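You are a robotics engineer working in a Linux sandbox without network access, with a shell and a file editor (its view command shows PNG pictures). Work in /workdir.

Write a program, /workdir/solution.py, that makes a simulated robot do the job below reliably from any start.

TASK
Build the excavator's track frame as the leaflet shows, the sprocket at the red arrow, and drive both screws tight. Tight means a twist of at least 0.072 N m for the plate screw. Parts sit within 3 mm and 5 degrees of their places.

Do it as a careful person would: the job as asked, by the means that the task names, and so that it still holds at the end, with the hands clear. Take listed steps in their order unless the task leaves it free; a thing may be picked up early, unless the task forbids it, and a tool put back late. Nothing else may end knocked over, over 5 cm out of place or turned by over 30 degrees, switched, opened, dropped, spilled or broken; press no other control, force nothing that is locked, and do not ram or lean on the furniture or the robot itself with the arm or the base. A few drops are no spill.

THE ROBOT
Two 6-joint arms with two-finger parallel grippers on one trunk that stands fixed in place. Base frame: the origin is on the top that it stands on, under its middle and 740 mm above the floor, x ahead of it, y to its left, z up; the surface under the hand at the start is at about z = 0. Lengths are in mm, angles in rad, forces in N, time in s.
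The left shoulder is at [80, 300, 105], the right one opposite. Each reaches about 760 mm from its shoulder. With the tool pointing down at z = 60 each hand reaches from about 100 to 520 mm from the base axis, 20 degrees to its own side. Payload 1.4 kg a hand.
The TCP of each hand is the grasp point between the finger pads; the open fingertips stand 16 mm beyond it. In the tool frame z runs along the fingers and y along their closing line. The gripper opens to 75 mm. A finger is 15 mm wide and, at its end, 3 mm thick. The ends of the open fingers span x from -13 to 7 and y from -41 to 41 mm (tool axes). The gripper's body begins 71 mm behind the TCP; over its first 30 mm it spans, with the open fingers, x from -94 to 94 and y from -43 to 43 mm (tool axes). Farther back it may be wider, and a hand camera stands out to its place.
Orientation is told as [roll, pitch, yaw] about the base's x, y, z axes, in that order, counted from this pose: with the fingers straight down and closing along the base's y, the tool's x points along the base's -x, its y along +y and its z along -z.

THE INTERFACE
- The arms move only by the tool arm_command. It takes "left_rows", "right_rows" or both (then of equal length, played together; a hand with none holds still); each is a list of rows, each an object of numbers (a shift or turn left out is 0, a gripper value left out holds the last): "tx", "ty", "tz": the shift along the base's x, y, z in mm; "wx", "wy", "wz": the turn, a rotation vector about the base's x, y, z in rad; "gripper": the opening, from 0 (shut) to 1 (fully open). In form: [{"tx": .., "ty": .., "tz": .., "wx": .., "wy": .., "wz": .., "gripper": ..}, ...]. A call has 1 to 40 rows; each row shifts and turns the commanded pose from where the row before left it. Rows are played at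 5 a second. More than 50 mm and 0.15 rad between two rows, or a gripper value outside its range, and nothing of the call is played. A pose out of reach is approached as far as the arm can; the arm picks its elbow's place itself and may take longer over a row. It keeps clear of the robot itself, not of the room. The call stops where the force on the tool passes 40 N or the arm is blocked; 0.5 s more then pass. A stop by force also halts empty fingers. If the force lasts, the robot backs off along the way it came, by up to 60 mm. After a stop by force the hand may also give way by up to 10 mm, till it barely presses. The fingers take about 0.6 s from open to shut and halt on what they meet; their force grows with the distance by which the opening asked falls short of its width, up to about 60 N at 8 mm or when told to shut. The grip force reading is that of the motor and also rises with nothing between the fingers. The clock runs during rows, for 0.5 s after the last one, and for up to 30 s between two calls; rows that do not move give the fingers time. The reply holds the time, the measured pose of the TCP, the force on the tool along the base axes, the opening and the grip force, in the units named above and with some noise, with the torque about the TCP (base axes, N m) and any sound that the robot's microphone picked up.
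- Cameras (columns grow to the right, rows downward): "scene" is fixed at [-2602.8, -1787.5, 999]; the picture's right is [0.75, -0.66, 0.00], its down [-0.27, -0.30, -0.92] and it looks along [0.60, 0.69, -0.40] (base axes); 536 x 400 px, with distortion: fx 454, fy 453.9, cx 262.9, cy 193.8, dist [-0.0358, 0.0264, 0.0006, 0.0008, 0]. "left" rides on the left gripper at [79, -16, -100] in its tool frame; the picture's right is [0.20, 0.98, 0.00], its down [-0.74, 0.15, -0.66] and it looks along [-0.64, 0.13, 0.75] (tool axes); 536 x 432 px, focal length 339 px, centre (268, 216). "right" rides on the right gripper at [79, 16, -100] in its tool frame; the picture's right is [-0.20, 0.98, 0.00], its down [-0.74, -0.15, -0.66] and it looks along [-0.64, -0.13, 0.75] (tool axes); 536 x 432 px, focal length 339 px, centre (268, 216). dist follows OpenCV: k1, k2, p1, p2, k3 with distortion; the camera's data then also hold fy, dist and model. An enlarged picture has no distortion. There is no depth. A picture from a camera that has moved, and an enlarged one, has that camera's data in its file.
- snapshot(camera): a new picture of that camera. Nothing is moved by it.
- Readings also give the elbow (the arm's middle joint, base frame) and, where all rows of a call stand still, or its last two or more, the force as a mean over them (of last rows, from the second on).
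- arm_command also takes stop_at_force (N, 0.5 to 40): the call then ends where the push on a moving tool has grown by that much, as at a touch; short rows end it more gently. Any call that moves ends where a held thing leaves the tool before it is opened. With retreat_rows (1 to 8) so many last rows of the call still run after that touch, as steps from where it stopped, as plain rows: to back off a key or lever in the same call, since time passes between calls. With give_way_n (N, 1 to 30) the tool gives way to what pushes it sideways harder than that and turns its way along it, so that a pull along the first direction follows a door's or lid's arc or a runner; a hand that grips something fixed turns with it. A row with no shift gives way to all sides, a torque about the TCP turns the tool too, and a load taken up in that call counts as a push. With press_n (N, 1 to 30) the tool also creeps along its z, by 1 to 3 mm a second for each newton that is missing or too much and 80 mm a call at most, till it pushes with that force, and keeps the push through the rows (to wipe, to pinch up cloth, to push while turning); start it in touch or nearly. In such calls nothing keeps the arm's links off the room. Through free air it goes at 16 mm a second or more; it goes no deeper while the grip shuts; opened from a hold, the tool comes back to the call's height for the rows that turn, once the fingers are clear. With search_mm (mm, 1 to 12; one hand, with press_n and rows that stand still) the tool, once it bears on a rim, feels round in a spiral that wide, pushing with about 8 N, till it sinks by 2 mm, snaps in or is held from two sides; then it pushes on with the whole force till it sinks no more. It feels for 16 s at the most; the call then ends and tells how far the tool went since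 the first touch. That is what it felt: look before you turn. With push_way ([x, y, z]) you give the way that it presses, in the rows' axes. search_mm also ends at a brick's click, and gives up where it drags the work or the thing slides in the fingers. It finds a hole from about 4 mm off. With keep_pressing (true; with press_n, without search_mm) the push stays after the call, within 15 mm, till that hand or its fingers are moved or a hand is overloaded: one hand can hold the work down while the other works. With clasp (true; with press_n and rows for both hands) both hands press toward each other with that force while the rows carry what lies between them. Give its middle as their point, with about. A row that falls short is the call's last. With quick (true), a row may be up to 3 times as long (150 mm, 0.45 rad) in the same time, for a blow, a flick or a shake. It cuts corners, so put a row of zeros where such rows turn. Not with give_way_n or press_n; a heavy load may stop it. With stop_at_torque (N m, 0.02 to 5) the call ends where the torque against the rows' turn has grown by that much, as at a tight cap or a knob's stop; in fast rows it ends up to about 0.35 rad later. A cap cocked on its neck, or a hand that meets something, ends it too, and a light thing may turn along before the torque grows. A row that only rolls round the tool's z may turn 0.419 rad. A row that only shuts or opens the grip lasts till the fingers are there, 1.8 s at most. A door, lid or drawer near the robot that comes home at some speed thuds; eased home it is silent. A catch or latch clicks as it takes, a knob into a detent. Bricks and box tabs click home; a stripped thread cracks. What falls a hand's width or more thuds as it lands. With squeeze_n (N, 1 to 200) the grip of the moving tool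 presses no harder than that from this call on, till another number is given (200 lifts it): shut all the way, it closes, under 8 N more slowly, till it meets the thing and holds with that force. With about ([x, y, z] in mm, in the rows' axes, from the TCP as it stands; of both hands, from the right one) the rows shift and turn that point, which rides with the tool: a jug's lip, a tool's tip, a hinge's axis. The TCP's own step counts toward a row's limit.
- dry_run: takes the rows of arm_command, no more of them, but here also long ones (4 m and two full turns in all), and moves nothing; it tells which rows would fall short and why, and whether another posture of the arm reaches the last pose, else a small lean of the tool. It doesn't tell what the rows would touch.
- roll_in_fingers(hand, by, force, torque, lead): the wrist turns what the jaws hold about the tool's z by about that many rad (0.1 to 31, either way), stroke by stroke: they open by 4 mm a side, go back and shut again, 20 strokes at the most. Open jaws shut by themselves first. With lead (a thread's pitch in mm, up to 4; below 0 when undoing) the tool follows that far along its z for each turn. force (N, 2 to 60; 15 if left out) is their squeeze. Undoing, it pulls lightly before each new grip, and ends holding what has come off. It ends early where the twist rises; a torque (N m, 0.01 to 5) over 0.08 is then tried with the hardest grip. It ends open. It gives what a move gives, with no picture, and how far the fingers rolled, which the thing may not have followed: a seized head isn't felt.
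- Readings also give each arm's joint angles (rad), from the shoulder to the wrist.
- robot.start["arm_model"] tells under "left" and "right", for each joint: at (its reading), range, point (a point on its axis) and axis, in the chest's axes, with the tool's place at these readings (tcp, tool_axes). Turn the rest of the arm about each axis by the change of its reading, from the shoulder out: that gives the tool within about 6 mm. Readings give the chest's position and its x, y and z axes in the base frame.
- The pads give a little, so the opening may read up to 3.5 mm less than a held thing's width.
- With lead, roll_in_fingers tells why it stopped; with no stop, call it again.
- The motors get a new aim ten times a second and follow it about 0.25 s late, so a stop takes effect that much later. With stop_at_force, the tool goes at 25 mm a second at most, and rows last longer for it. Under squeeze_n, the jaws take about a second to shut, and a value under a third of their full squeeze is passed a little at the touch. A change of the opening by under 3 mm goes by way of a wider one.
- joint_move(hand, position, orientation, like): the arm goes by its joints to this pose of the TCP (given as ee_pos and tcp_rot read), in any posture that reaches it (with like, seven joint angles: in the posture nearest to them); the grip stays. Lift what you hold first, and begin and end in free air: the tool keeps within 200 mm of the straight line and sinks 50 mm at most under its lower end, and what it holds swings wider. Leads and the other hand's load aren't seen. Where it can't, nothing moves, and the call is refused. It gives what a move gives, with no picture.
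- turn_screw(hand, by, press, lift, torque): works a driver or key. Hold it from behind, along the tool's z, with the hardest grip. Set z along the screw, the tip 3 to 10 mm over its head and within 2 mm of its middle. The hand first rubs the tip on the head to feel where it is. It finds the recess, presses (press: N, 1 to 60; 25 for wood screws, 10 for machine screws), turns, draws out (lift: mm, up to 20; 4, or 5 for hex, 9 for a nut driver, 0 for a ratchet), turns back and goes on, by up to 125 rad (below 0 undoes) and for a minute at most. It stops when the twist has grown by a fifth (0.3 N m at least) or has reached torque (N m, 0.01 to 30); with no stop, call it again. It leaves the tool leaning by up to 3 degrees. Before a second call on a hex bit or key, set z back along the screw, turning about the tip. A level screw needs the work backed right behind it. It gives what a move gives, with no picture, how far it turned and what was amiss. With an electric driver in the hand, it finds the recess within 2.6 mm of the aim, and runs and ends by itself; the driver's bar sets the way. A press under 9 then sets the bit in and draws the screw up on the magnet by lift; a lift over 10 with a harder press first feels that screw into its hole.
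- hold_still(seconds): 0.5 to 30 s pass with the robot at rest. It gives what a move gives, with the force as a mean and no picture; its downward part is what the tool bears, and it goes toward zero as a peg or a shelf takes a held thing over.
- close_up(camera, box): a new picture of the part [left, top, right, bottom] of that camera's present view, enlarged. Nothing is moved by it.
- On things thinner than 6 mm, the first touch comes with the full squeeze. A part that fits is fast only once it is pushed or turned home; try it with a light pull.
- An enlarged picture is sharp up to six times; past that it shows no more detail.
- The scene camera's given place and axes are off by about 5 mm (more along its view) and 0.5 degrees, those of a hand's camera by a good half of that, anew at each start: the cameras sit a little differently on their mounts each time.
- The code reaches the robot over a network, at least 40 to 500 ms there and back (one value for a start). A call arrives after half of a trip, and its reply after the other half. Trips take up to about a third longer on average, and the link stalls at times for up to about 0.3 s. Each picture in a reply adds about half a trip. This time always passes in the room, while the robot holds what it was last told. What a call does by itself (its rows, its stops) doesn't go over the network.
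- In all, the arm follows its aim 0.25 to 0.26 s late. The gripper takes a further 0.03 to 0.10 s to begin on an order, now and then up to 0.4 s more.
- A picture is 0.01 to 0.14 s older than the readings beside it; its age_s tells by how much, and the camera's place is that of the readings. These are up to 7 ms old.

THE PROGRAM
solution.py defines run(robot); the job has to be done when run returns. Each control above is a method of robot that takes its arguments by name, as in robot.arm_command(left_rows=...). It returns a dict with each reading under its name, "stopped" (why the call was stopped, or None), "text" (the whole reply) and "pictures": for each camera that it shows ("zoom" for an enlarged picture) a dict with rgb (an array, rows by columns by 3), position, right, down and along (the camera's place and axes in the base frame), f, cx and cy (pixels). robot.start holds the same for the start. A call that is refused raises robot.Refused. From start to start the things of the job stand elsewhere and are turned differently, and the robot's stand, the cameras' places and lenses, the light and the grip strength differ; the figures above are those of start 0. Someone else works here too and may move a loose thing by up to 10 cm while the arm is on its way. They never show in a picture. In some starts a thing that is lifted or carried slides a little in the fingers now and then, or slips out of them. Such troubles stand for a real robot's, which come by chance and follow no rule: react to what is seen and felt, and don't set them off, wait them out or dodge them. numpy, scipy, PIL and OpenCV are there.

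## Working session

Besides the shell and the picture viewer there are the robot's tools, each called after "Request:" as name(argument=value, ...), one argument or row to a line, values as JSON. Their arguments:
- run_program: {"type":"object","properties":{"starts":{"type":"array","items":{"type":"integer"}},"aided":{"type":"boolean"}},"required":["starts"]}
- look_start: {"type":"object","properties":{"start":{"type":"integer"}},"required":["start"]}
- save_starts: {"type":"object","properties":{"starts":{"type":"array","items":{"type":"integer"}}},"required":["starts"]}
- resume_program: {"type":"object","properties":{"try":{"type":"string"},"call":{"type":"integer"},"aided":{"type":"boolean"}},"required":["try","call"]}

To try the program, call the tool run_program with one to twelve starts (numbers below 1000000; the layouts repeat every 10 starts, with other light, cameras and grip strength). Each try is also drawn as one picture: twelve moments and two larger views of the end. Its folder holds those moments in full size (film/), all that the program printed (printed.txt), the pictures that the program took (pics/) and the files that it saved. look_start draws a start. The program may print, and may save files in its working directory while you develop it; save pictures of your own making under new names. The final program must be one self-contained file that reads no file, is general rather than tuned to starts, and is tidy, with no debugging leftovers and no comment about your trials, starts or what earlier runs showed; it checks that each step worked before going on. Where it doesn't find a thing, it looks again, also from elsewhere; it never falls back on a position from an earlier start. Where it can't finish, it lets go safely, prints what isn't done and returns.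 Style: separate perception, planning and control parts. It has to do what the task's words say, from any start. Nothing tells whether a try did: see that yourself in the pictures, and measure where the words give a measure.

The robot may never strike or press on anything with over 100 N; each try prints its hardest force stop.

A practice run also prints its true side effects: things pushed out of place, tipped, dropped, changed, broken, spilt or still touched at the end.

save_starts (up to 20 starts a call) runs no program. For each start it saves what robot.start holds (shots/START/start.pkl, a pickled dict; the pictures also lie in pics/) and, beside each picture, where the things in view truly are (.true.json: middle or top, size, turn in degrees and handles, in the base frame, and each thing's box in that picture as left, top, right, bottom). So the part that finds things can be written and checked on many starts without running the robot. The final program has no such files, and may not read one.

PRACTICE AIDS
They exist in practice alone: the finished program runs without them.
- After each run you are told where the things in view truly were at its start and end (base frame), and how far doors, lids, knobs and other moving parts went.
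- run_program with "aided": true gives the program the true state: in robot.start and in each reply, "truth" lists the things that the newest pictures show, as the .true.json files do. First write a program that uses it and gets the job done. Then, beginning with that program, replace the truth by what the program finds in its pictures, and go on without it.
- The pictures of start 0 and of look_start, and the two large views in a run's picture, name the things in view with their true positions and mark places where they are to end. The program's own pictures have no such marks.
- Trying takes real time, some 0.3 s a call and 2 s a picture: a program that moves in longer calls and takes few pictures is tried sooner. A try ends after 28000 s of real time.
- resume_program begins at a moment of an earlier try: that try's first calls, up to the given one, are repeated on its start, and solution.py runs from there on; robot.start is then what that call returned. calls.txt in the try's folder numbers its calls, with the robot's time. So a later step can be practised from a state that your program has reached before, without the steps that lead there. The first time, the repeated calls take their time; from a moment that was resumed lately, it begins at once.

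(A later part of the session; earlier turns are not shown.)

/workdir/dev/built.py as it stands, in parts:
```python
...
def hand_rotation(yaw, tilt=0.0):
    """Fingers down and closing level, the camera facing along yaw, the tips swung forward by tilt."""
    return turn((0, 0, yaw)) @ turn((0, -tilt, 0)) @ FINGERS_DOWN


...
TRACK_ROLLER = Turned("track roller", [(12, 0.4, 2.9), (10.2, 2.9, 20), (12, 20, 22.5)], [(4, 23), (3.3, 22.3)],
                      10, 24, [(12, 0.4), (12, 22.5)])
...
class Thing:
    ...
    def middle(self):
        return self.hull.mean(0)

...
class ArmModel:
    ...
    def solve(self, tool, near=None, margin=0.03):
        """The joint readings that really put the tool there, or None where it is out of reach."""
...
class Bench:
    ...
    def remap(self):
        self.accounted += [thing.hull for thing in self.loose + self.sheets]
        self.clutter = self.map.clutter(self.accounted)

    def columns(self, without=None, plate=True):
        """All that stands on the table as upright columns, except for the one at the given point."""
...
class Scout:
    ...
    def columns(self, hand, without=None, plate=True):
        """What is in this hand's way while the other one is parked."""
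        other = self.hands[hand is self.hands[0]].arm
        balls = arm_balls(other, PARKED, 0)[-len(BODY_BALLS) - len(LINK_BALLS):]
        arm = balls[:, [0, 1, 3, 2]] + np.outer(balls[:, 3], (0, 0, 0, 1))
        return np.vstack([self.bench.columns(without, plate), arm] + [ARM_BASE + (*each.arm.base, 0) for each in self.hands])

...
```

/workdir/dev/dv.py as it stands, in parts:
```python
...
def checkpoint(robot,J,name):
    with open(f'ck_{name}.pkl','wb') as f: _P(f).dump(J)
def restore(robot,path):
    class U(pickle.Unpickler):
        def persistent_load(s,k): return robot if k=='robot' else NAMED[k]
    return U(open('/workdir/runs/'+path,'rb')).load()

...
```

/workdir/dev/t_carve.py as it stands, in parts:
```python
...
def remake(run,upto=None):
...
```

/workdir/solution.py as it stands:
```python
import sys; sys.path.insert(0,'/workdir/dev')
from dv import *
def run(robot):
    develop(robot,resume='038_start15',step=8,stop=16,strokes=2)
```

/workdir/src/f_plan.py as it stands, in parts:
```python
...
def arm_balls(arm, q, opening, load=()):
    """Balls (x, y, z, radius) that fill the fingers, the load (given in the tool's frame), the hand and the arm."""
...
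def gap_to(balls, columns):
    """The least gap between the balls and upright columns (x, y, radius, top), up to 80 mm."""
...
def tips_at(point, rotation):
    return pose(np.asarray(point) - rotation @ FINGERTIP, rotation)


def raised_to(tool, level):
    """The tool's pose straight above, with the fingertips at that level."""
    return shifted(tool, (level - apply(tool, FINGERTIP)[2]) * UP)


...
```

```bash
cd /workdir/dev; cat > t_sh2.py <<'E'
from dv import *
from t_carve import remake
run='038_start15'
_,M,n=remake(run); J=restore(None,run+'/ck_8.pkl'); J.bench.map=M; J.bench.remap()
th=[t for t in J.bench.loose if t.shape is TRACK_ROLLER][0]; h=J.hands[0]; arm=h.arm
C=J.columns(h,th.middle); print(th.column, arm.low, arm.high, arm.errors[:6], arm.errors[18:24])
checkpoint(None,J,'l5')
near=C[np.hypot(C[:,0]-200,C[:,1]+460)<110]
for top in np.unique(near[:,3]): print(top,near[near[:,3]==top][:,:2].astype(int).tolist() if top>72 else len(near[near[:,3]==top]))
def worst(q,op):
    B=arm_balls(arm,q,op); g=[(gap_to(B[i:i+1],C),i) for i in range(len(B))]; g,i=min(g)
    c=C[np.argmin([gap_to(B[i:i+1],C[k:k+1]) for k in np.arange(len(C))])] if g<10 else [0,0,0,0]
    part='f' if i<32 else 'b' if i<48 else 'c' if i<52 else 'l'
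    return f"{g:3.0f}{part}{ {55:'P',130:'B',230:'D',72:'T',0:' '}.get(int(c[3]),'?')}"
ys=np.arange(-150,91,15)
print('     ',''.join(f'{y:8d}' for y in ys))
for tilt in (.6,.45,.3,.15,0,-.15,-.3,-.45,-.6,-.75):
    s=''
    for yaw in ys:
        t=tips_at((*th.middle[:2],10),hand_rotation(np.radians(yaw),tilt)); q=arm.solve(t)
        if q is None: s+='       .'; continue
        up=sum(arm.solve(raised_to(t,z),q) is not None for z in (30,50,75))
        s+=f'  {worst(q,38)}{up}'
    print(f'{tilt:5.2f}',s)
E
python t_sh2.py | cut -c1-900; mv ck_l5.pkl ../runs/
```

```text
(np.float64(110.01616586100175), np.float64(-392.8836763033406), np.float64(12.009252765027984), np.float64(22.216827042961224)) [-2.58 -1.54  0.03 -1.54  0.03 -2.06] [3.02 2.06 3.05 1.54 3.11 2.06] [ 0.01 -0.01 -0.01 -0.06  0.02 -0.03] [  0.    -0.01   0.   -14.15   3.17  -0.28]
72.0 62
230.0 [[252, -540], [228, -528], [240, -528], [252, -528], [228, -516], [240, -516], [252, -516], [240, -504], [252, -504], [192, -468], [204, -468], [216, -468], [180, -456], [192, -456], [204, -456], [216, -456], [228, -456], [180, -444], [192, -444], [204, -444], [216, -444], [228, -444], [180, -432], [192, -432], [204, -432], [216, -432], [228, -432], [180, -420], [192, -420], [204, -420], [216, -420], [192, -408]]
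          -150    -135    -120    -105     -90     -75     -60     -45     -30     -15       0      15      30      45      60      75      90
 0.60        .       .  -12fP2  -17fP3  -16fP3  -25cB3  -40cB3  -36cB3  -10bB3  -11fP3  -17fP3  -17fP2       .       .       .       .       .
 0.45   -26lD2  -17lD3  -14fP3  -14fP3  -14fP3  -22cB3  -40cB3  -38cB3  -11cB3   -5fP3  -12fP3  -15fP3  -15fP2       .       .       .       .
 0.30   -11lD3  -11fP3  -13fP3  -13fP3  -12fP3  -22cB3  -44cB3  -44cB3  -17cB3    2fP3   -5fP3  -11fP3  -13fP3  -13fP2       .       .       .
 0.15   -12fP3  -12fP3  -12fP3  -12fP3  -10fP3  -24cB3  -28cB3  -28cB3  -23cB3  -18lD3  -20lD3  -20lD3  -18lD3  -15lD3  -12fP2       .       .
 0.00   -13fP3  -13fP3  -13fP3  -11fP3   -6fT3  -15fT3  -18lD3  -32lD3  -41lD3  -43lD3  -40lD3  -40lD3  -29lD3  -17lD3  -12fP3  -16bB2       .
-0.15   -17fP3  -14fP3  -14fP3   -8fP3   -6fT3  -13fT3  -23bD3  -36lD3  -41lD3  -38lD3  -42lD3  -21lD3  -13fT3  -12fT3  -14fP3  -15bB3  -38bB2
-0.30   -22fP3  -16fP3  -12fP3   -5fP3   -6fT3  -12fT3  -19bD3  -38bD3  -41bD3  -43bD3  -27bD3  -19bD3  -14fT3  -16fT3  -13fP3  -16bB3  -38bB2
-0.45   -21fP3  -18fP3  -10fP3   -3fP3   -5fT3  -13fT3  -23bD2  -36bD2  -41bD3  -39bD3  -22bD3  -19fT3  -17fT3  -18fT3  -11fP3  -18fP3  -39bB2
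-0.60   -22fP3  -16fP3   -7fP3   -3fP2   -1fT2  -14fT2  -22bT2  -43lD2  -39bD2  -39bD2  -22bT2  -20bT3  -16fT3  -11fT3  -10fP3  -18fP3  -39bB2
-0.75   -25fP3  -15fP2   -5fP2   -3fP2    0fP2  -11fT1  -22bD1  -45lD1  -36bD1  -32bD2  -31bT2  -22bT2  -16fT3  -11fT3   -6fP3  -20fP3  -39bB2
```

```bash
cd /workdir/runs; cut -c1-260 040_start15/printed.txt; cut -c1-200 041_start15/printed.txt | head -70; cat 041_start15/solution.py
```

```text
 0.15    0    0    0    0    0    0    0    0    0    0    0    0    0    0    0    0    0     .    .    .    .    .    .    .
 0.00    0    0    0    0    0    0    0    0    0    0    0    0    1    0    0    0    0    0     .    .    .    .    .   0 
-0.15    0    0    0    0    0    0    0    0    0    0    0    0    1    1    0    0    0    0    0     .    .    .   0    0 
-0.30    0    0    0    0    0    0    0    0    0    0    0    0    1    0    0    0    0    0    0     .    .    .   0    0 
-0.45    0    0    0    0    0    0    0    0    6    1    1    1    1    0    0    0    0    0     .    .    .    .    .   0 
-0.60    0    0    0    0    0    0    0    0    6   12   12    6    1    0    0    0    0    0     .    .    .    .    .   0 
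yaw   -180 -165 -150 -135 -120 -105  -90  -75  -60  -45  -30  -15    0   15   30   45   60   75   90  105  120  135  150  165 
(0, -120) right hand would fall short: row 10 (row 10: the arm would meet the robot's body; short by 43.0 mm and 0.0 rad; no clear posture reaches the last pose from here)
(0, -105) right hand would fall short: row 9 (row 9: the arm would meet the robot's body; short by 43.0 mm and 0.0 rad; no clear posture reaches the last pose from here)
(0, -90) right hand would fall short: row 8 (row 8: the arm would meet the robot's body; short by 44.0 mm and 0.0 rad; no clear posture reaches the last pose from here)
(0, -75) right hand would fall short: row 13 (row 13: the arm would meet the robot's body; short by 43.0 mm and 0.0 rad; no clear posture reaches the last pose from here)
(0, -60) right hand would fall short: row 10, 11 (row 10: the arm would meet the robot's body; short by 14.0 mm and 0.0 rad; no clear posture reaches the last pose from here; it does with the tool turned by [0.14, 0.506, 0.0] rad about the base axes)
(0, -45) right hand would fall short: row 8, 9 (row 8: the arm would meet the robot's body; short by 14.0 mm and 0.0 rad; no clear posture reaches the last pose from here; it does with the tool turned by [0.367, 0.367, 0.0] rad about the base axes)
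(0, -30) right hand would fall short: row 10, 11 (row 10: the arm would meet the robot's body; short by 8.0 mm and 0.0 rad; no clear posture reaches the last pose from here; it does with the tool turned by [0.262, 0.454, 0.0] rad about the base axes)
(0, -15) right hand would fall short: row 13 (row 13: the arm would meet the robot's body; short by 10.0 mm and 0.0 rad; no clear posture reaches the last pose from here; it does with the tool turned by [0.227, 0.14, 0.0] rad about the base axes)
opening 0.0 yaw -0.7853981633974483 tilt -0.5
        70  80  90 100 110 120 130 140
-370    60  60  60  60  48  16   -   -
-380    60  56  56  52  16   -   -   -
-390    56  56  56  52   -   -   -   -
-400    56  56  52   -   -   -   -   -
-410    52  48   -   -   -   -   -   -
-420     -   -   -   -   -   -   -   -
-430     -   -   -   -   -   -   -   -
-440     -   -   -   -   -   -   -   -
opening 0.0 yaw -1.5707963267948966 tilt -0.4
        70  80  90 100 110 120 130 140
-370    60  56  56  56  20   -   -   -
-380    56  56  56  52   -   -   -   -
-390    56  56  56  40   -   -   -   -
-400    56  56  52   -   -   -   -   -
-410    52  52   -   -   -   -   -   -
-420     -   -   -   -   -   -   -   -
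-430     -   -   -   -   -   -   -   -
-440     -   -   -   -   -   -   -   -
opening 33.9 yaw -0.7853981633974483 tilt -0.5
        70  80  90 100 110 120 130 140
-370    60  60  60  60  52  16   -   -
-380    60  56  56  56  52   -   -   -
-390    56  56  52  52   -   -   -   -
-400    56  56  48   -   -   -   -   -
-410    56  52   -   -   -   -   -   -
-420    48   -   -   -   -   -   -   -
-430     -   -   -   -   -   -   -   -
-440     -   -   -   -   -   -   -   -
opening 33.9 yaw -1.5707963267948966 tilt -0.4
        70  80  90 100 110 120 130 140
-370    60  56  56  56  56  56  16   -
-380    56  56  56  56  56  52   -   -
-390    56  56  56  56  56   -   -   -
-400    56  56  56  52  52   -   -   -
-410    52  52  52  48   -   -   -   -
-420     -   -   -   -   -   -   -   -
-430     -   -   -   -   -   -   -   -
-440     -   -   -   -   -   -   -   -
opening 74.9 yaw -0.7853981633974483 tilt -0.5
        70  80  90 100 110 120 130 140
-370    56  60  60  60  56  52   -   -
-380    60  52  52  52  48   -   -   -
-390    56  44  16   8   -   -   -   -
-400    56  48   -   -   -   -   -   -
-410    52   -   -   -   -   -   -   -
-420    48   -   -   -   -   -   -   -
-430     -   -   -   -   -   -   -   -
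-440     -   -   -   -   -   -   -   -
opening 74.9 yaw -1.5707963267948966 tilt -0.4
        70  80  90 100 110 120 130 140
-370    60  56  56  56  56  56  56  56
-380    56  56  56  56  56  56  56  52
-390    56  56  56  56  56  56  56  40
-400    52  56  56  56  56  56  52   -
-410     -  52  52  52  52  48   -   -
-420     -   -   -   -   -   -   -   -
-430     -   -   -   -   -   -   -   -
-440     -   -   -   -   -   -   -   -
import sys,re; sys.path.insert(0,'/workdir/dev')
from dv import *
def floor(h,x,y,yaw,tilt,top=80):
    pt=np.array([x,y,top]); rot=hand_rotation(yaw,tilt); q=h.arm.solve(tips_at(pt,rot),margin=0)
    if q is None: return '   .'
    lead=h.readings_along([np.r_[v[0],TUCKED[1:5],v[5]] for v in (h.q,q)]+[q])
    zs=np.arange(top,2,-4.)
    short=h.short_of(thinned(lead[1:],15)+[tips_at((x,y,z),rot) for z in zs])[-len(zs):]
    return '   -' if not short.any() else f'{zs[short.argmax()]:4.0f}'
def run(robot):
    J=Builder(robot); J.unfold()
    R,L=J.hands; R.arm.errors=R.arm.errors*0
    for op in (0,34,75):
        R.open(op)
        for yaw,tilt in ((-np.pi/4,-0.5),(-np.pi/2,-0.4)):
            print('opening',R.opening,'yaw',yaw,'tilt',tilt); xs=np.arange(70,141,10); print('     ',''.join(f'{x:4d}' for x in xs))
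            for y in range(-370,-441,-10): print(y,'',''.join(floor(R,x,y,yaw,tilt,64) for x in xs))
```

```bash
cd /workdir; ls; wc -l src/*; cat dev/build.py; cat solution.py
```

```text
dev
pics
runs
shots
solution.py
src
start0
      0 src/__pycache__
    133 src/a_geometry.py
    293 src/b_shapes.py
    148 src/c_arm.py
    277 src/d_fit.py
    216 src/e_scene.py
    396 src/f_plan.py
    235 src/g_hand.py
    236 src/h_bench.py
    552 src/i_job.py
   2486 total
import glob,re,sys
out=[]
for f in sorted(glob.glob('/workdir/src/[a-z]_*.py')):
    s=re.sub(r'^from [a-z]_\w+ import \*\n','',open(f).read(),flags=re.M)
    out.append(s.strip('\n')+'\n')
open('/workdir/dev/built.py','w').write('\n\n'.join(out))
if len(sys.argv)>1: open('/workdir/solution.py','w').write('\n\n'.join(out))
import sys; sys.path.insert(0,'/workdir/dev')
from dv import *
def run(robot):
    develop(robot,resume='038_start15',step=8,stop=16,strokes=2)wc: src/__pycache__: Is a directory
```

```bash
cd /workdir; cat src/a_geometry.py src/b_shapes.py src/c_arm.py
```

```text
"""Builds the excavator's track frame as its leaflet shows and drives both screws tight.

Parts of this file: geometry, the known shapes, the arm model, perception, planning, control, the job.
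Lengths are in mm and angles in rad.  A pose is a 4 x 4 matrix.
"""
import itertools
import re
from contextlib import suppress
from dataclasses import dataclass
from enum import Enum
from functools import cache, cached_property, partial

import cv2
import numpy as np
from scipy.spatial import ConvexHull
from scipy.spatial.transform import Rotation

# ======================================================================================================
# Geometry
# ======================================================================================================

UP = np.array([0.0, 0.0, 1.0])
FINGERS_DOWN = np.diag([-1.0, 1.0, -1.0])


def unit(v):
    return v / np.maximum(np.linalg.norm(v, axis=-1, keepdims=True), 1e-12)


def norm(v):
    return float(np.linalg.norm(v))


def wrap(angle):
    return (angle + np.pi) % (2 * np.pi) - np.pi


def cross(a, b):
    return np.array([a[1] * b[2] - a[2] * b[1], a[2] * b[0] - a[0] * b[2], a[0] * b[1] - a[1] * b[0]])


def turn(vector):
    """The rotation matrix of a rotation vector."""
    x, y, z = vector
    angle = (x * x + y * y + z * z) ** 0.5
    if angle < 1e-12:
        return np.eye(3)
    k = np.array([[0, -z, y], [z, 0, -x], [-y, x, 0]]) / angle
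    return np.eye(3) + np.sin(angle) * k + (1 - np.cos(angle)) * k @ k


def turn_of(matrix):
    """The rotation vector of a rotation matrix."""
    return Rotation.from_matrix(matrix[:3, :3]).as_rotvec()


def turn_between(a, b):
    """The least rotation that takes direction a to direction b."""
    axis = cross(a, b)
    return turn(unit(axis) * np.arctan2(norm(axis), np.dot(a, b)))


def pose(position=(0, 0, 0), rotation=None):
    result = np.eye(4)
    result[:3, 3] = position
    if rotation is not None:
        result[:3, :3] = rotation
    return result


def flat_pose(x, y, yaw=0.0, z=0.0):
    return pose((x, y, z), turn((0, 0, yaw)))


def inverse(p):
    return pose(-p[:3, :3].T @ p[:3, 3], p[:3, :3].T)


def apply(p, points):
    return np.asarray(points, float) @ p[:3, :3].T + p[:3, 3]


def shifted(p, shift):
    return pose(p[:3, 3] + shift, p[:3, :3])


def turned_about(point, rotation):
    return pose(point - rotation @ point, rotation)


def nudged(p, step):
    """The pose shifted by step[:3] and turned about its own origin by step[3:]."""
    return pose(p[:3, 3] + step[:3], turn(step[3:]) @ p[:3, :3])


def difference(a, b):
    """The step that nudges pose b onto pose a."""
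    return np.concatenate([a[:3, 3] - b[:3, 3], turn_of(a[:3, :3] @ b[:3, :3].T)])


def yaw_of(p):
    return float(np.arctan2(p[1, 0], p[0, 0]))


def lean_of(p):
    return float(np.arccos(np.clip(p[2, 2], -1, 1)))


def heading(angle):
    return np.array([np.cos(angle), np.sin(angle), 0.0])


def hand_rotation(yaw, tilt=0.0):
    """Fingers down and closing level, the camera facing along yaw, the tips swung forward by tilt."""
    return turn((0, 0, yaw)) @ turn((0, -tilt, 0)) @ FINGERS_DOWN


def hand_yaw(tool):
    return float(np.arctan2(-tool[0, 1], tool[1, 1]))


def levelled(p, z):
    return flat_pose(*p[:2, 3], yaw_of(p), z)


def upright(part, point, axis=UP):
    """The part's pose with its foot at the point, turned as little as possible to stand along the axis."""
    return pose(point, turn_between(part[:3, 2], axis) @ part[:3, :3])


def at_distance(p, eye, distance):
    """The pose slid along the line of sight until it is that far from the eye."""
    return pose(eye + distance * unit(p[:3, 3] - eye), p[:3, :3])
from a_geometry import *
# ======================================================================================================
# The known shapes: the edges that a camera sees of each, and the solids with which it hides other things
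# ======================================================================================================


def line_edge(a, b, count, inset=0.0):
    """Points along a straight edge, each with its tangent: rows of six numbers."""
    a, b = np.array(a, float), np.array(b, float)
    along = unit(b - a)
    steps = inset + (norm(b - a) - 2 * inset) * (np.arange(count) + 0.5) / count
    return np.hstack([a + steps[:, None] * along, np.tile(along, (count, 1))])


def circle_edge(x, y, z, radius, count):
    angle = 2 * np.pi * (np.arange(count) + 0.5) / count
    c, s, zero = np.cos(angle), np.sin(angle), np.zeros(count)
    return np.column_stack([x + radius * c, y + radius * s, z + zero, -s, c, zero])


@dataclass
class Cylinder:
    radius: float
    bottom: float
    top: float
    x: float = 0.0
    y: float = 0.0

    @property
    def hull(self):
        return np.vstack([circle_edge(self.x, self.y, z, self.radius, 16)[:, :3] for z in (self.bottom, self.top)])

    def hides(self, points, eye, margin):
        rays = eye - points
        rise = np.where(np.abs(rays[:, 2]) < 1e-6, 1e-6, rays[:, 2])
        ends = (np.array([[self.bottom - margin], [self.top + margin]]) - points[:, 2]) / rise
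        first, last = np.maximum(ends.min(0), 0), np.minimum(ends.max(0), 1)
        offset = points[:, :2] - (self.x, self.y)
        nearest = -(offset * rays[:, :2]).sum(1) / np.maximum((rays[:, :2] ** 2).sum(1), 1e-9)
        closest = offset + rays[:, :2] * np.clip(nearest, first, np.maximum(first, last))[:, None]
        return (first < last) & (np.linalg.norm(closest, axis=1) < self.radius + margin)


class Convex:
    def __init__(self, corners):
        self.corners = np.array(corners, float)
        self.planes = np.unique(ConvexHull(self.corners).equations.round(6), axis=0)

    @classmethod
    def box(cls, xs, ys, zs):
        return cls(list(itertools.product(xs, ys, zs)))

    def distance(self, points):
        """A lower bound of the distance from the solid; negative inside."""
        return (points @ self.planes[:, :3].T + self.planes[:, 3]).max(-1)

    def hides(self, points, eye, margin):
        start = points @ self.planes[:, :3].T + self.planes[:, 3] - margin
        slope = (eye - points) @ self.planes[:, :3].T
        crossing = -start / np.where(np.abs(slope) < 1e-9, 1e-9, slope)
        first = np.where(slope < -1e-9, crossing, 0).max(1)
        last = np.where(slope > -1e-9, crossing, 1).min(1)
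        return np.maximum(first, 0) < np.minimum(last, 1)


def unhidden(edges, eye, solids, margin):
    seen = np.ones(len(edges), bool)
    for solid in solids:
        seen &= ~solid.hides(edges[:, :3], eye, margin)
    return seen


def prism_edges(sides, bottom, top, eye, spacing, inset):
    """The silhouette of upright walls, each given by its two corners in counterclockwise order."""
    edges = []
    for a, b in sides:
        facing = np.dot(eye[:2] - a, (b[1] - a[1], a[0] - b[0])) > 0
        z = bottom if facing else top
        edges.append(line_edge((*a, z), (*b, z), int(norm(b - a) / spacing) + 1, inset))
    return edges


class Turned:
    """A part made on a lathe, standing on its z axis.

    steps are its stacked cylinders and marks further circles on its top; held with the fingertips at grip_level
    it is grip_width wide.  Fallen over, it rests on the two rims (radius, z) of rests_on; let go with a lean
    of up to safe_lean, it rights itself.
    """
    turns = (0.0,)

    def __init__(self, name, steps, marks, grip_level, grip_width, rests_on=None):
        self.name, self.marks, self.rests_on = name, marks, rests_on
        self.grip_level, self.grip_width = grip_level, grip_width
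        self.solids = [Cylinder(*step) for step in steps]
        self.radius = max(solid.radius for solid in self.solids)
        self.height = max(z for _, z in marks)
        self.safe_lean = 0.3 if self.solids[0].radius > 5 else 0.0

    @property
    def hull(self):
        return Cylinder(self.radius, 0, self.height).hull

    @property
    def lying(self):
        """Its pose when it has fallen over along x, or None for a part that doesn't stay so."""
        if self.rests_on is None:
            return None
        (low_radius, low), (high_radius, high) = self.rests_on
        rotation = turn((0, np.arctan2(high - low, high_radius - low_radius), 0))
        return pose(-(rotation @ (low_radius, 0, low))[2] * UP, rotation)

    def round_edges(self, eye, solids):
        edges = [circle_edge(0, 0, z, radius, 24) for radius, z in self.marks]
        radii = [0] + [solid.radius for solid in solids] + [0]
        for below, solid, above in zip(radii, solids, radii[2:]):
            count = 36 if solid.radius < 20 else 56
            edges += [circle_edge(0, 0, z, solid.radius, count)
                      for z, neighbour in ((solid.bottom, below), (solid.top, above)) if neighbour < solid.radius]
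            graze = np.arccos(min(1.0, solid.radius / max(norm(eye[:2]), 1e-6)))
            for side in (-graze, graze):
                foot = heading(np.arctan2(eye[1], eye[0]) + side) * solid.radius
                edges.append(line_edge(foot + solid.bottom * UP, foot + solid.top * UP,
                                       int(round(solid.top - solid.bottom)) // 2 + 1))
        return edges

    def edges(self, eye):
        edges = np.vstack(self.round_edges(eye, self.solids))
        return edges[unhidden(edges, eye, self.solids, -0.08)]


class Sprocket(Turned):
    turns = np.radians(np.arange(-12, 12, 2.4))
    tooth = np.array([(23.5, -3.4), (29, -1.1), (29, 1.1), (23.5, 3.4)])

    def __init__(self):
        super().__init__("drive sprocket", [(23, 5, 11), (12, 11, 19.5)], [(6.95, 20), (6.25, 19.3)], 14, 24)
        self.radius = 29.0
        teeth = [self.tooth @ turn(UP * angle)[:2, :2] for angle in np.radians(np.arange(0, 360, 24))]
        self.sides = [side for tooth in teeth for side in zip(tooth, tooth[1:])]

    def edges(self, eye):
        edges = np.vstack(self.round_edges(eye, self.solids[1:]) + prism_edges(self.sides, 5, 10.8, eye, 2.5, 0.3))
        return edges[unhidden(edges, eye, self.solids, -0.08)]


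BUSH = Turned("axle bush", [(9.5, 0, 3), (6, 3, 22.2)], [(4.75, 23), (4.2, 22.45)], 9, 12, [(9.5, 3), (6, 22.2)])
TRACK_ROLLER = Turned("track roller", [(12, 0.4, 2.9), (10.2, 2.9, 20), (12, 20, 22.5)], [(4, 23), (3.3, 22.3)],
                      10, 24, [(12, 0.4), (12, 22.5)])
CARRIER_ROLLER = Turned("carrier roller", [(8, 0.4, 8), (7, 8, 15), (8, 15, 22.5)], [(7.5, 23), (4, 23), (3.3, 22.3)],
                        10, 16, [(8, 0.4), (8, 22.5)])
IDLER = Turned("idler wheel", [(24, 0.4, 7), (26.5, 7, 13), (24, 13, 19.6)], [(6.95, 20), (6.25, 19.3)], 4, 53)
SPROCKET = Sprocket()
SCREW = Turned("plate screw", [(2.5, 0.5, 12), (4.6, 12, 14.8)], [(3.7, 15.7), (2.9, 15.7)], 9.5, 9,
               [(2.5, 0.5), (4.6, 12)])
PARTS = [BUSH, TRACK_ROLLER, CARRIER_ROLLER, IDLER, SPROCKET, SCREW]

OUTLINE = np.array([(-88, -28), (88, -28), (134, -13), (134, 9), (80, 28), (-80, 28), (-134, 9), (-134, -13)], float)
ARROW = np.array([(-111, -2), (-83.5, -12), (-83.5, 8)])
AXLES = [(-122, -2), (122, -2)]
TRACK_PINS = [(-69, -21), (-23, -21), (23, -21), (69, -21)]
CARRIER_PINS = [(-70, 21), (70, 21)]
POSTS = [(-30, 10), (36, 10)]
REST_LEVEL, BLOCK_LEVEL, PLATE_WIDTH = 14.0, 12.0, 56.0
SCREW_LENGTH, SCREW_PITCH, SCREW_TRAVEL = 12.0, 0.8, 5.0
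SHEET, FLANGE, POST_TOP, PIN_TOP, AXLE_TOP, PLATE_THICKNESS = 5.0, 3.0, 29.0, 33.2, 36.0, 4.0


def sheet_rim(spacing):
    """Points around the outline of frame and side plate."""
    corners = np.column_stack([OUTLINE, np.zeros(len(OUTLINE))])
    return np.vstack([line_edge(a, b, int(norm(b - a) / spacing) + 1)[:, :3] for a, b in zip(corners, np.roll(corners, -1, 0))])


def sheet_edges(eye, bottom, top, face):
    """The outline that frame and side plate share, and the red arrow on the face of both."""
    edges = prism_edges(zip(OUTLINE, np.roll(OUTLINE, -1, 0)), bottom, top, eye, 3.5, 5)
    return edges + [line_edge((*a, face), (*b, face), 10, 2.5) for a, b in zip(ARROW, np.roll(ARROW, -1, 0))]


def sheet_hull(top):
    return np.array([(*corner, z) for corner in OUTLINE for z in (0, top)])


class Frame:
    """The track frame, with the parts on it that hide some of its edges."""
    name, radius = "track frame", 134.0
    pins = ([Cylinder(4.0, SHEET, 34.7, *at) for at in AXLES]
            + [Cylinder(2.95, SHEET, 31.95, *at) for at in TRACK_PINS + CARRIER_PINS]
            + [Cylinder(4.9, SHEET, 28.5, *at) for at in POSTS])

    def __init__(self, seats=()):
        self.parts = [Cylinder(seat.shape.radius, seat.level, seat.level + seat.shape.height, *seat.at) for seat in seats]
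        self.solids = self.pins + self.parts
        self.hull = np.vstack([sheet_hull(SHEET)] + [solid.hull for solid in self.solids])

    def edges(self, eye):
        sheet = np.vstack(sheet_edges(eye, 0.7, 4.7, SHEET))
        tops = np.vstack([circle_edge(pin.x, pin.y, pin.top, pin.radius, 14) for pin in self.pins]
                         + [circle_edge(*at, 28.5, 2.2, 10) for at in POSTS])
        return np.vstack([sheet[unhidden(sheet, eye, self.solids, 1.0)], tops[unhidden(tops, eye, self.parts, 0.3)]])


class Plate:
    name, radius = "side plate", 134.0
    hull = sheet_hull(PLATE_THICKNESS)
    solids = [Convex(hull)]
    holes = [(at, 4.3) for at in AXLES] + [(at, 3.4) for at in TRACK_PINS + CARRIER_PINS] + [(at, 2.8) for at in POSTS]

    def edges(self, eye):
        rims = [circle_edge(*at, PLATE_THICKNESS, radius, 14) for at, radius in self.holes]
        return np.vstack(sheet_edges(eye, 0, PLATE_THICKNESS, PLATE_THICKNESS) + rims)


class ArmFoot:
    """The sheet by which an arm is fixed to the table, with the arm's base on it."""
    radius = 100.0

    def edges(self, eye):
        sides = [line_edge((x, -90, 3), (x, 90, 3), 40) for x in (-35, 35)]
        ends = [line_edge((-25, y, 3), (25, y, 3), 14) for y in (-100, 100)]
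        holes = [circle_edge(x, y, 3, 3.3, 8) for x in (-20, 20) for y in (-90, -50, 50, 90)]
        edges = np.vstack(sides + ends + holes)
        return edges[unhidden(edges, eye, [Cylinder(42, 0, 140)], 0)]


class Fingertips:
    """The outline of the ends of both fingers when they are fully open, in the tool's frame."""
    lines = [((5, 0, 15.8), (-5.5, 0, 16), 5), ((-6, 0, 15.3), (-15, 0, 6), 8), ((5, 0, 15.6), (5, 1, 15.6), 1),
             ((5, 1.3, 16.2), (5, 2.3, 16.2), 2), ((5, 3.1, 14.8), (5, 7.5, -9), 16)]

    def edges(self, eye):
        return np.vstack([line_edge(*(np.add(end, (0, FULL_OPENING / 2, 0)) * (1, side, 1) for end in (a, b)), count)
                          for side in (-1, 1) for a, b, count in self.lines])


FRAME, PLATE, ARM_FOOT, FINGERTIPS = Frame(), Plate(), ArmFoot(), Fingertips()
FULL_OPENING = 75.0


@dataclass(eq=False)
class Seat:
    """Where on the frame a part belongs, and the levels of the pin's top and of the tightest place that it goes over."""
    shape: Turned
    at: tuple
    level: float
    pin_top: float
    entry: float

    @property
    def pose(self):
        return flat_pose(*self.at, z=self.level)


@dataclass(eq=False)
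class Thing:
    shape: object
    pose: np.ndarray

    @property
    def hull(self):
        return apply(self.pose, self.shape.hull)

    @property
    def middle(self):
        return self.hull.mean(0)

    @property
    def column(self):
        """The upright column (x, y, radius, top) that holds it."""
        return *self.middle[:2], np.linalg.norm((self.hull - self.middle)[:, :2], axis=1).max(), self.hull[:, 2].max()

    @property
    def lies(self):
        """Whether it has fallen over."""
        return lean_of(self.pose) > 0.7


# In the leaflet's order; the first axle is the one at the red arrow.
SEATS = ([Seat(BUSH, at, SHEET, AXLE_TOP, AXLE_TOP) for at in AXLES]
         + [Seat(shape, at, SHEET + FLANGE, AXLE_TOP, SHEET + BUSH.height) for shape, at in zip((SPROCKET, IDLER), AXLES)]
         + [Seat(TRACK_ROLLER, at, SHEET, PIN_TOP, PIN_TOP) for at in TRACK_PINS]
         + [Seat(CARRIER_ROLLER, at, SHEET, PIN_TOP, PIN_TOP) for at in CARRIER_PINS])


@cache
def gripper_solids(opening):
    """Both fingers, each in two pieces, and the gripper's body, in the tool's frame."""
    sections = [(16.5, -5.5, 5, 3), (6, -15, 6, 4.7), (-10, -22, 6, 8), (-58, -44, 6, 34)]
    fingers = [Convex([(x, side * (opening / 2 + y), z) for z, back, front, thick in piece
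                       for x in (back, front) for y in (0, thick)])
               for side in (-1, 1) for piece in (sections[:3], sections[2:])]
    return fingers + [Convex.box((-75, 6), (-90, 90), (-100, -56))]
from a_geometry import *
# ======================================================================================================
# The arm model
# ======================================================================================================

JOINTS = [0, 1, 3, 4, 5, 6]
FINGERTIP = np.array([0.0, 0.0, 16.0])


def read_tool(reply, side):
    angles = reply[side + "_tcp_rot"]
    return pose(reply[side + "_ee_pos"], Rotation.from_euler("xyz", angles).as_matrix() @ FINGERS_DOWN)


def read_joints(reply, side):
    return np.array(reply[side + "_joint angles"])[JOINTS]


def read_camera(picture):
    axes = np.array([picture["right"], picture["down"], picture["along"]]).T
    return pose(picture["position"], Rotation.from_matrix(axes).as_matrix())


@dataclass
class Posture:
    """A point on and the direction of each joint's axis, and the torque that the arm's weight puts on it."""
    points: np.ndarray
    axes: np.ndarray
    torques: np.ndarray

    @property
    def leans(self):
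        """To which side of its slack each joint is pressed, from -1 to 1."""
        return np.tanh(8 * self.torques)


class ArmModel:
    """An arm's kinematics, and what is known of the errors between its motor readings and where it really is.

    leeway is a function that asks the robot how much room it leaves the tool between two sets of joint readings;
    failed holds the joint readings of grasps that did not work out.
    """

    OFFSET, GIVE, SLACK = slice(0, 6), slice(6, 12), slice(12, 18)
    BASE_TURN, BASE_SHIFT, TOOL_SHIFT, CAMERA_TURN = slice(18, 21), slice(21, 24), slice(24, 27), slice(27, 30)
    ERROR_SPREAD = np.r_[np.radians([2, 1.5, 1.5, 2.5, 2.5, 2.5]), np.radians([0.01, 0.06, 0.08, 0.3, 0.6, 0.8]),
                         np.radians([0.01, 0.1, 0.1, 0.15, 0.15, 0.15]), np.radians([0.5, 1.5, 0.01]), 8, 8, 0.7,
                         [1.5] * 3, [0.006] * 3]
    USUAL_ERRORS = np.r_[np.zeros(6), np.radians([0, 0.06, 0.06, 0.45, 0.8, 0]), np.zeros(18)]

    def __init__(self, start, side, leeway=None):
        self.leeway, self.failed = leeway, []
        model = start["arm_model"][side]
        chest = pose(start["chest position"], np.array(start["chest axes"]).T)
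        self.rest = np.array(model["at"])[JOINTS]
        self.low, self.high = np.array(model["range"])[JOINTS].T
        self.points = apply(chest, model["point"])[JOINTS]
        self.axes = unit(np.array(model["axis"])[JOINTS] @ chest[:3, :3].T)
        self.rest_tool = chest @ pose(model["tcp"], Rotation.from_matrix(np.array(model["tool_axes"]).T).as_matrix())
        self.base = self.points[0] * [1, 1, 0]
        self.sense = np.sign(self.axes[0, 2])
        self.given_mount = inverse(read_tool(start, side)) @ read_camera(start["pictures"][side])
        self.mount = self.given_mount
        self.errors = self.USUAL_ERRORS
        self.certainty = np.diag(1 / self.ERROR_SPREAD ** 2)

    def forward(self, q):
        """The tool's pose as it is read at these joint readings, and the joints' points and axes."""
        rotation, shift = np.eye(3), np.zeros(3)
        points, axes = np.empty((6, 3)), np.empty((6, 3))
        for i in range(6):
            points[i], axes[i] = rotation @ self.points[i] + shift, rotation @ self.axes[i]
            rotation = rotation @ turn(self.axes[i] * (q[i] - self.rest[i]))
            shift = points[i] - rotation @ self.points[i]
        return pose(shift, rotation) @ self.rest_tool, points, axes

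    def posture(self, q):
        tool, points, axes = self.forward(q)
        masses = np.array([(points[1] + points[2]) / 2, (points[2] + points[3]) / 2, points[4],
                           apply(tool, (-30, 0, -110))])
        weights = np.array([13.7, 9.8, 7.8, 8.8]) / 1000
        carried = np.array([1, 2, 4, 5]) >= np.arange(6)[:, None]
        arms = masses - points[:, None]
        moments = arms[..., 0] * axes[:, None, 1] - arms[..., 1] * axes[:, None, 0]
        return Posture(points, axes, (moments * carried) @ weights)

    def base_error(self):
        return shifted(turned_about(self.points[0], turn(self.errors[self.BASE_TURN])), self.errors[self.BASE_SHIFT])

    def joint_errors(self, posture):
        return self.errors[self.OFFSET] + self.errors[self.GIVE] * posture.torques + self.errors[self.SLACK] * posture.leans

    def bend(self, posture):
        motion = self.base_error()
        for point, axis, angle in zip(posture.points, posture.axes, self.joint_errors(posture)):
            motion = motion @ turned_about(point, turn(axis * angle))
        return motion

    def real(self, posture, reading):
        """Where the tool is when it is read so."""
        return self.bend(posture) @ reading @ pose(self.errors[self.TOOL_SHIFT])

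    def reading(self, posture, tool):
        """How the tool is read when it is there."""
        return inverse(self.bend(posture)) @ tool @ pose(-self.errors[self.TOOL_SHIFT])

    def real_at(self, q):
        return self.real(self.posture(q), self.forward(q)[0])

    @property
    def camera_on_tool(self):
        return turned_about(FINGERTIP, turn(self.errors[self.CAMERA_TURN])) @ self.mount

    def sensitivity(self, posture, tool, point):
        """How each error shifts and turns a thing that the camera sees at this point."""
        def about(centres, axes):
            return np.hstack([np.cross(axes, point - centres), axes])

        joints = about(posture.points, posture.axes)
        return np.vstack([joints, joints * posture.torques[:, None], joints * posture.leans[:, None],
                          about(self.points[0], np.eye(3)), np.eye(3, 6), tool[:3, :3].T @ np.eye(3, 6),
                          about(apply(tool, FINGERTIP), tool[:3, :3].T)]).T

    def azimuth(self, point):
        return float(np.arctan2(point[1] - self.base[1], point[0] - self.base[0]))

    def radius(self, point):
        return norm(np.asarray(point)[:2] - self.base[:2])

    def solve(self, tool, near=None, margin=0.03):
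        """The joint readings that really put the tool there, or None where it is out of reach."""
        tool = inverse(self.base_error()) @ tool @ pose(-self.errors[self.TOOL_SHIFT])
        if near is None:
            azimuth = self.azimuth(apply(tool, (-43, 0, -166)))
            roll = wrap(azimuth - hand_yaw(tool))
            near = np.array([self.sense * azimuth, 0.4, 1.6, 1.0, np.pi / 2, self.sense * roll])
        q = np.array(near, float)
        weights = np.array([1, 1, 1, 200, 200, 200])
        for _ in range(20):
            now, points, axes = self.forward(q)
            miss = difference(tool, now) * weights
            if norm(miss) < 0.05:
                q = q - self.joint_errors(self.posture(q))
                return q if np.all((q > self.low + margin) & (q < self.high - margin)) else None
            jacobian = np.vstack([np.cross(axes, now[:3, 3] - points).T, 200 * axes.T])
            step = np.linalg.solve(jacobian.T @ jacobian + np.eye(6), jacobian.T @ miss)
            q = np.clip(q + step * min(1, 0.6 / np.abs(step).max()), self.low - 0.3, self.high + 0.3)
        return None
```

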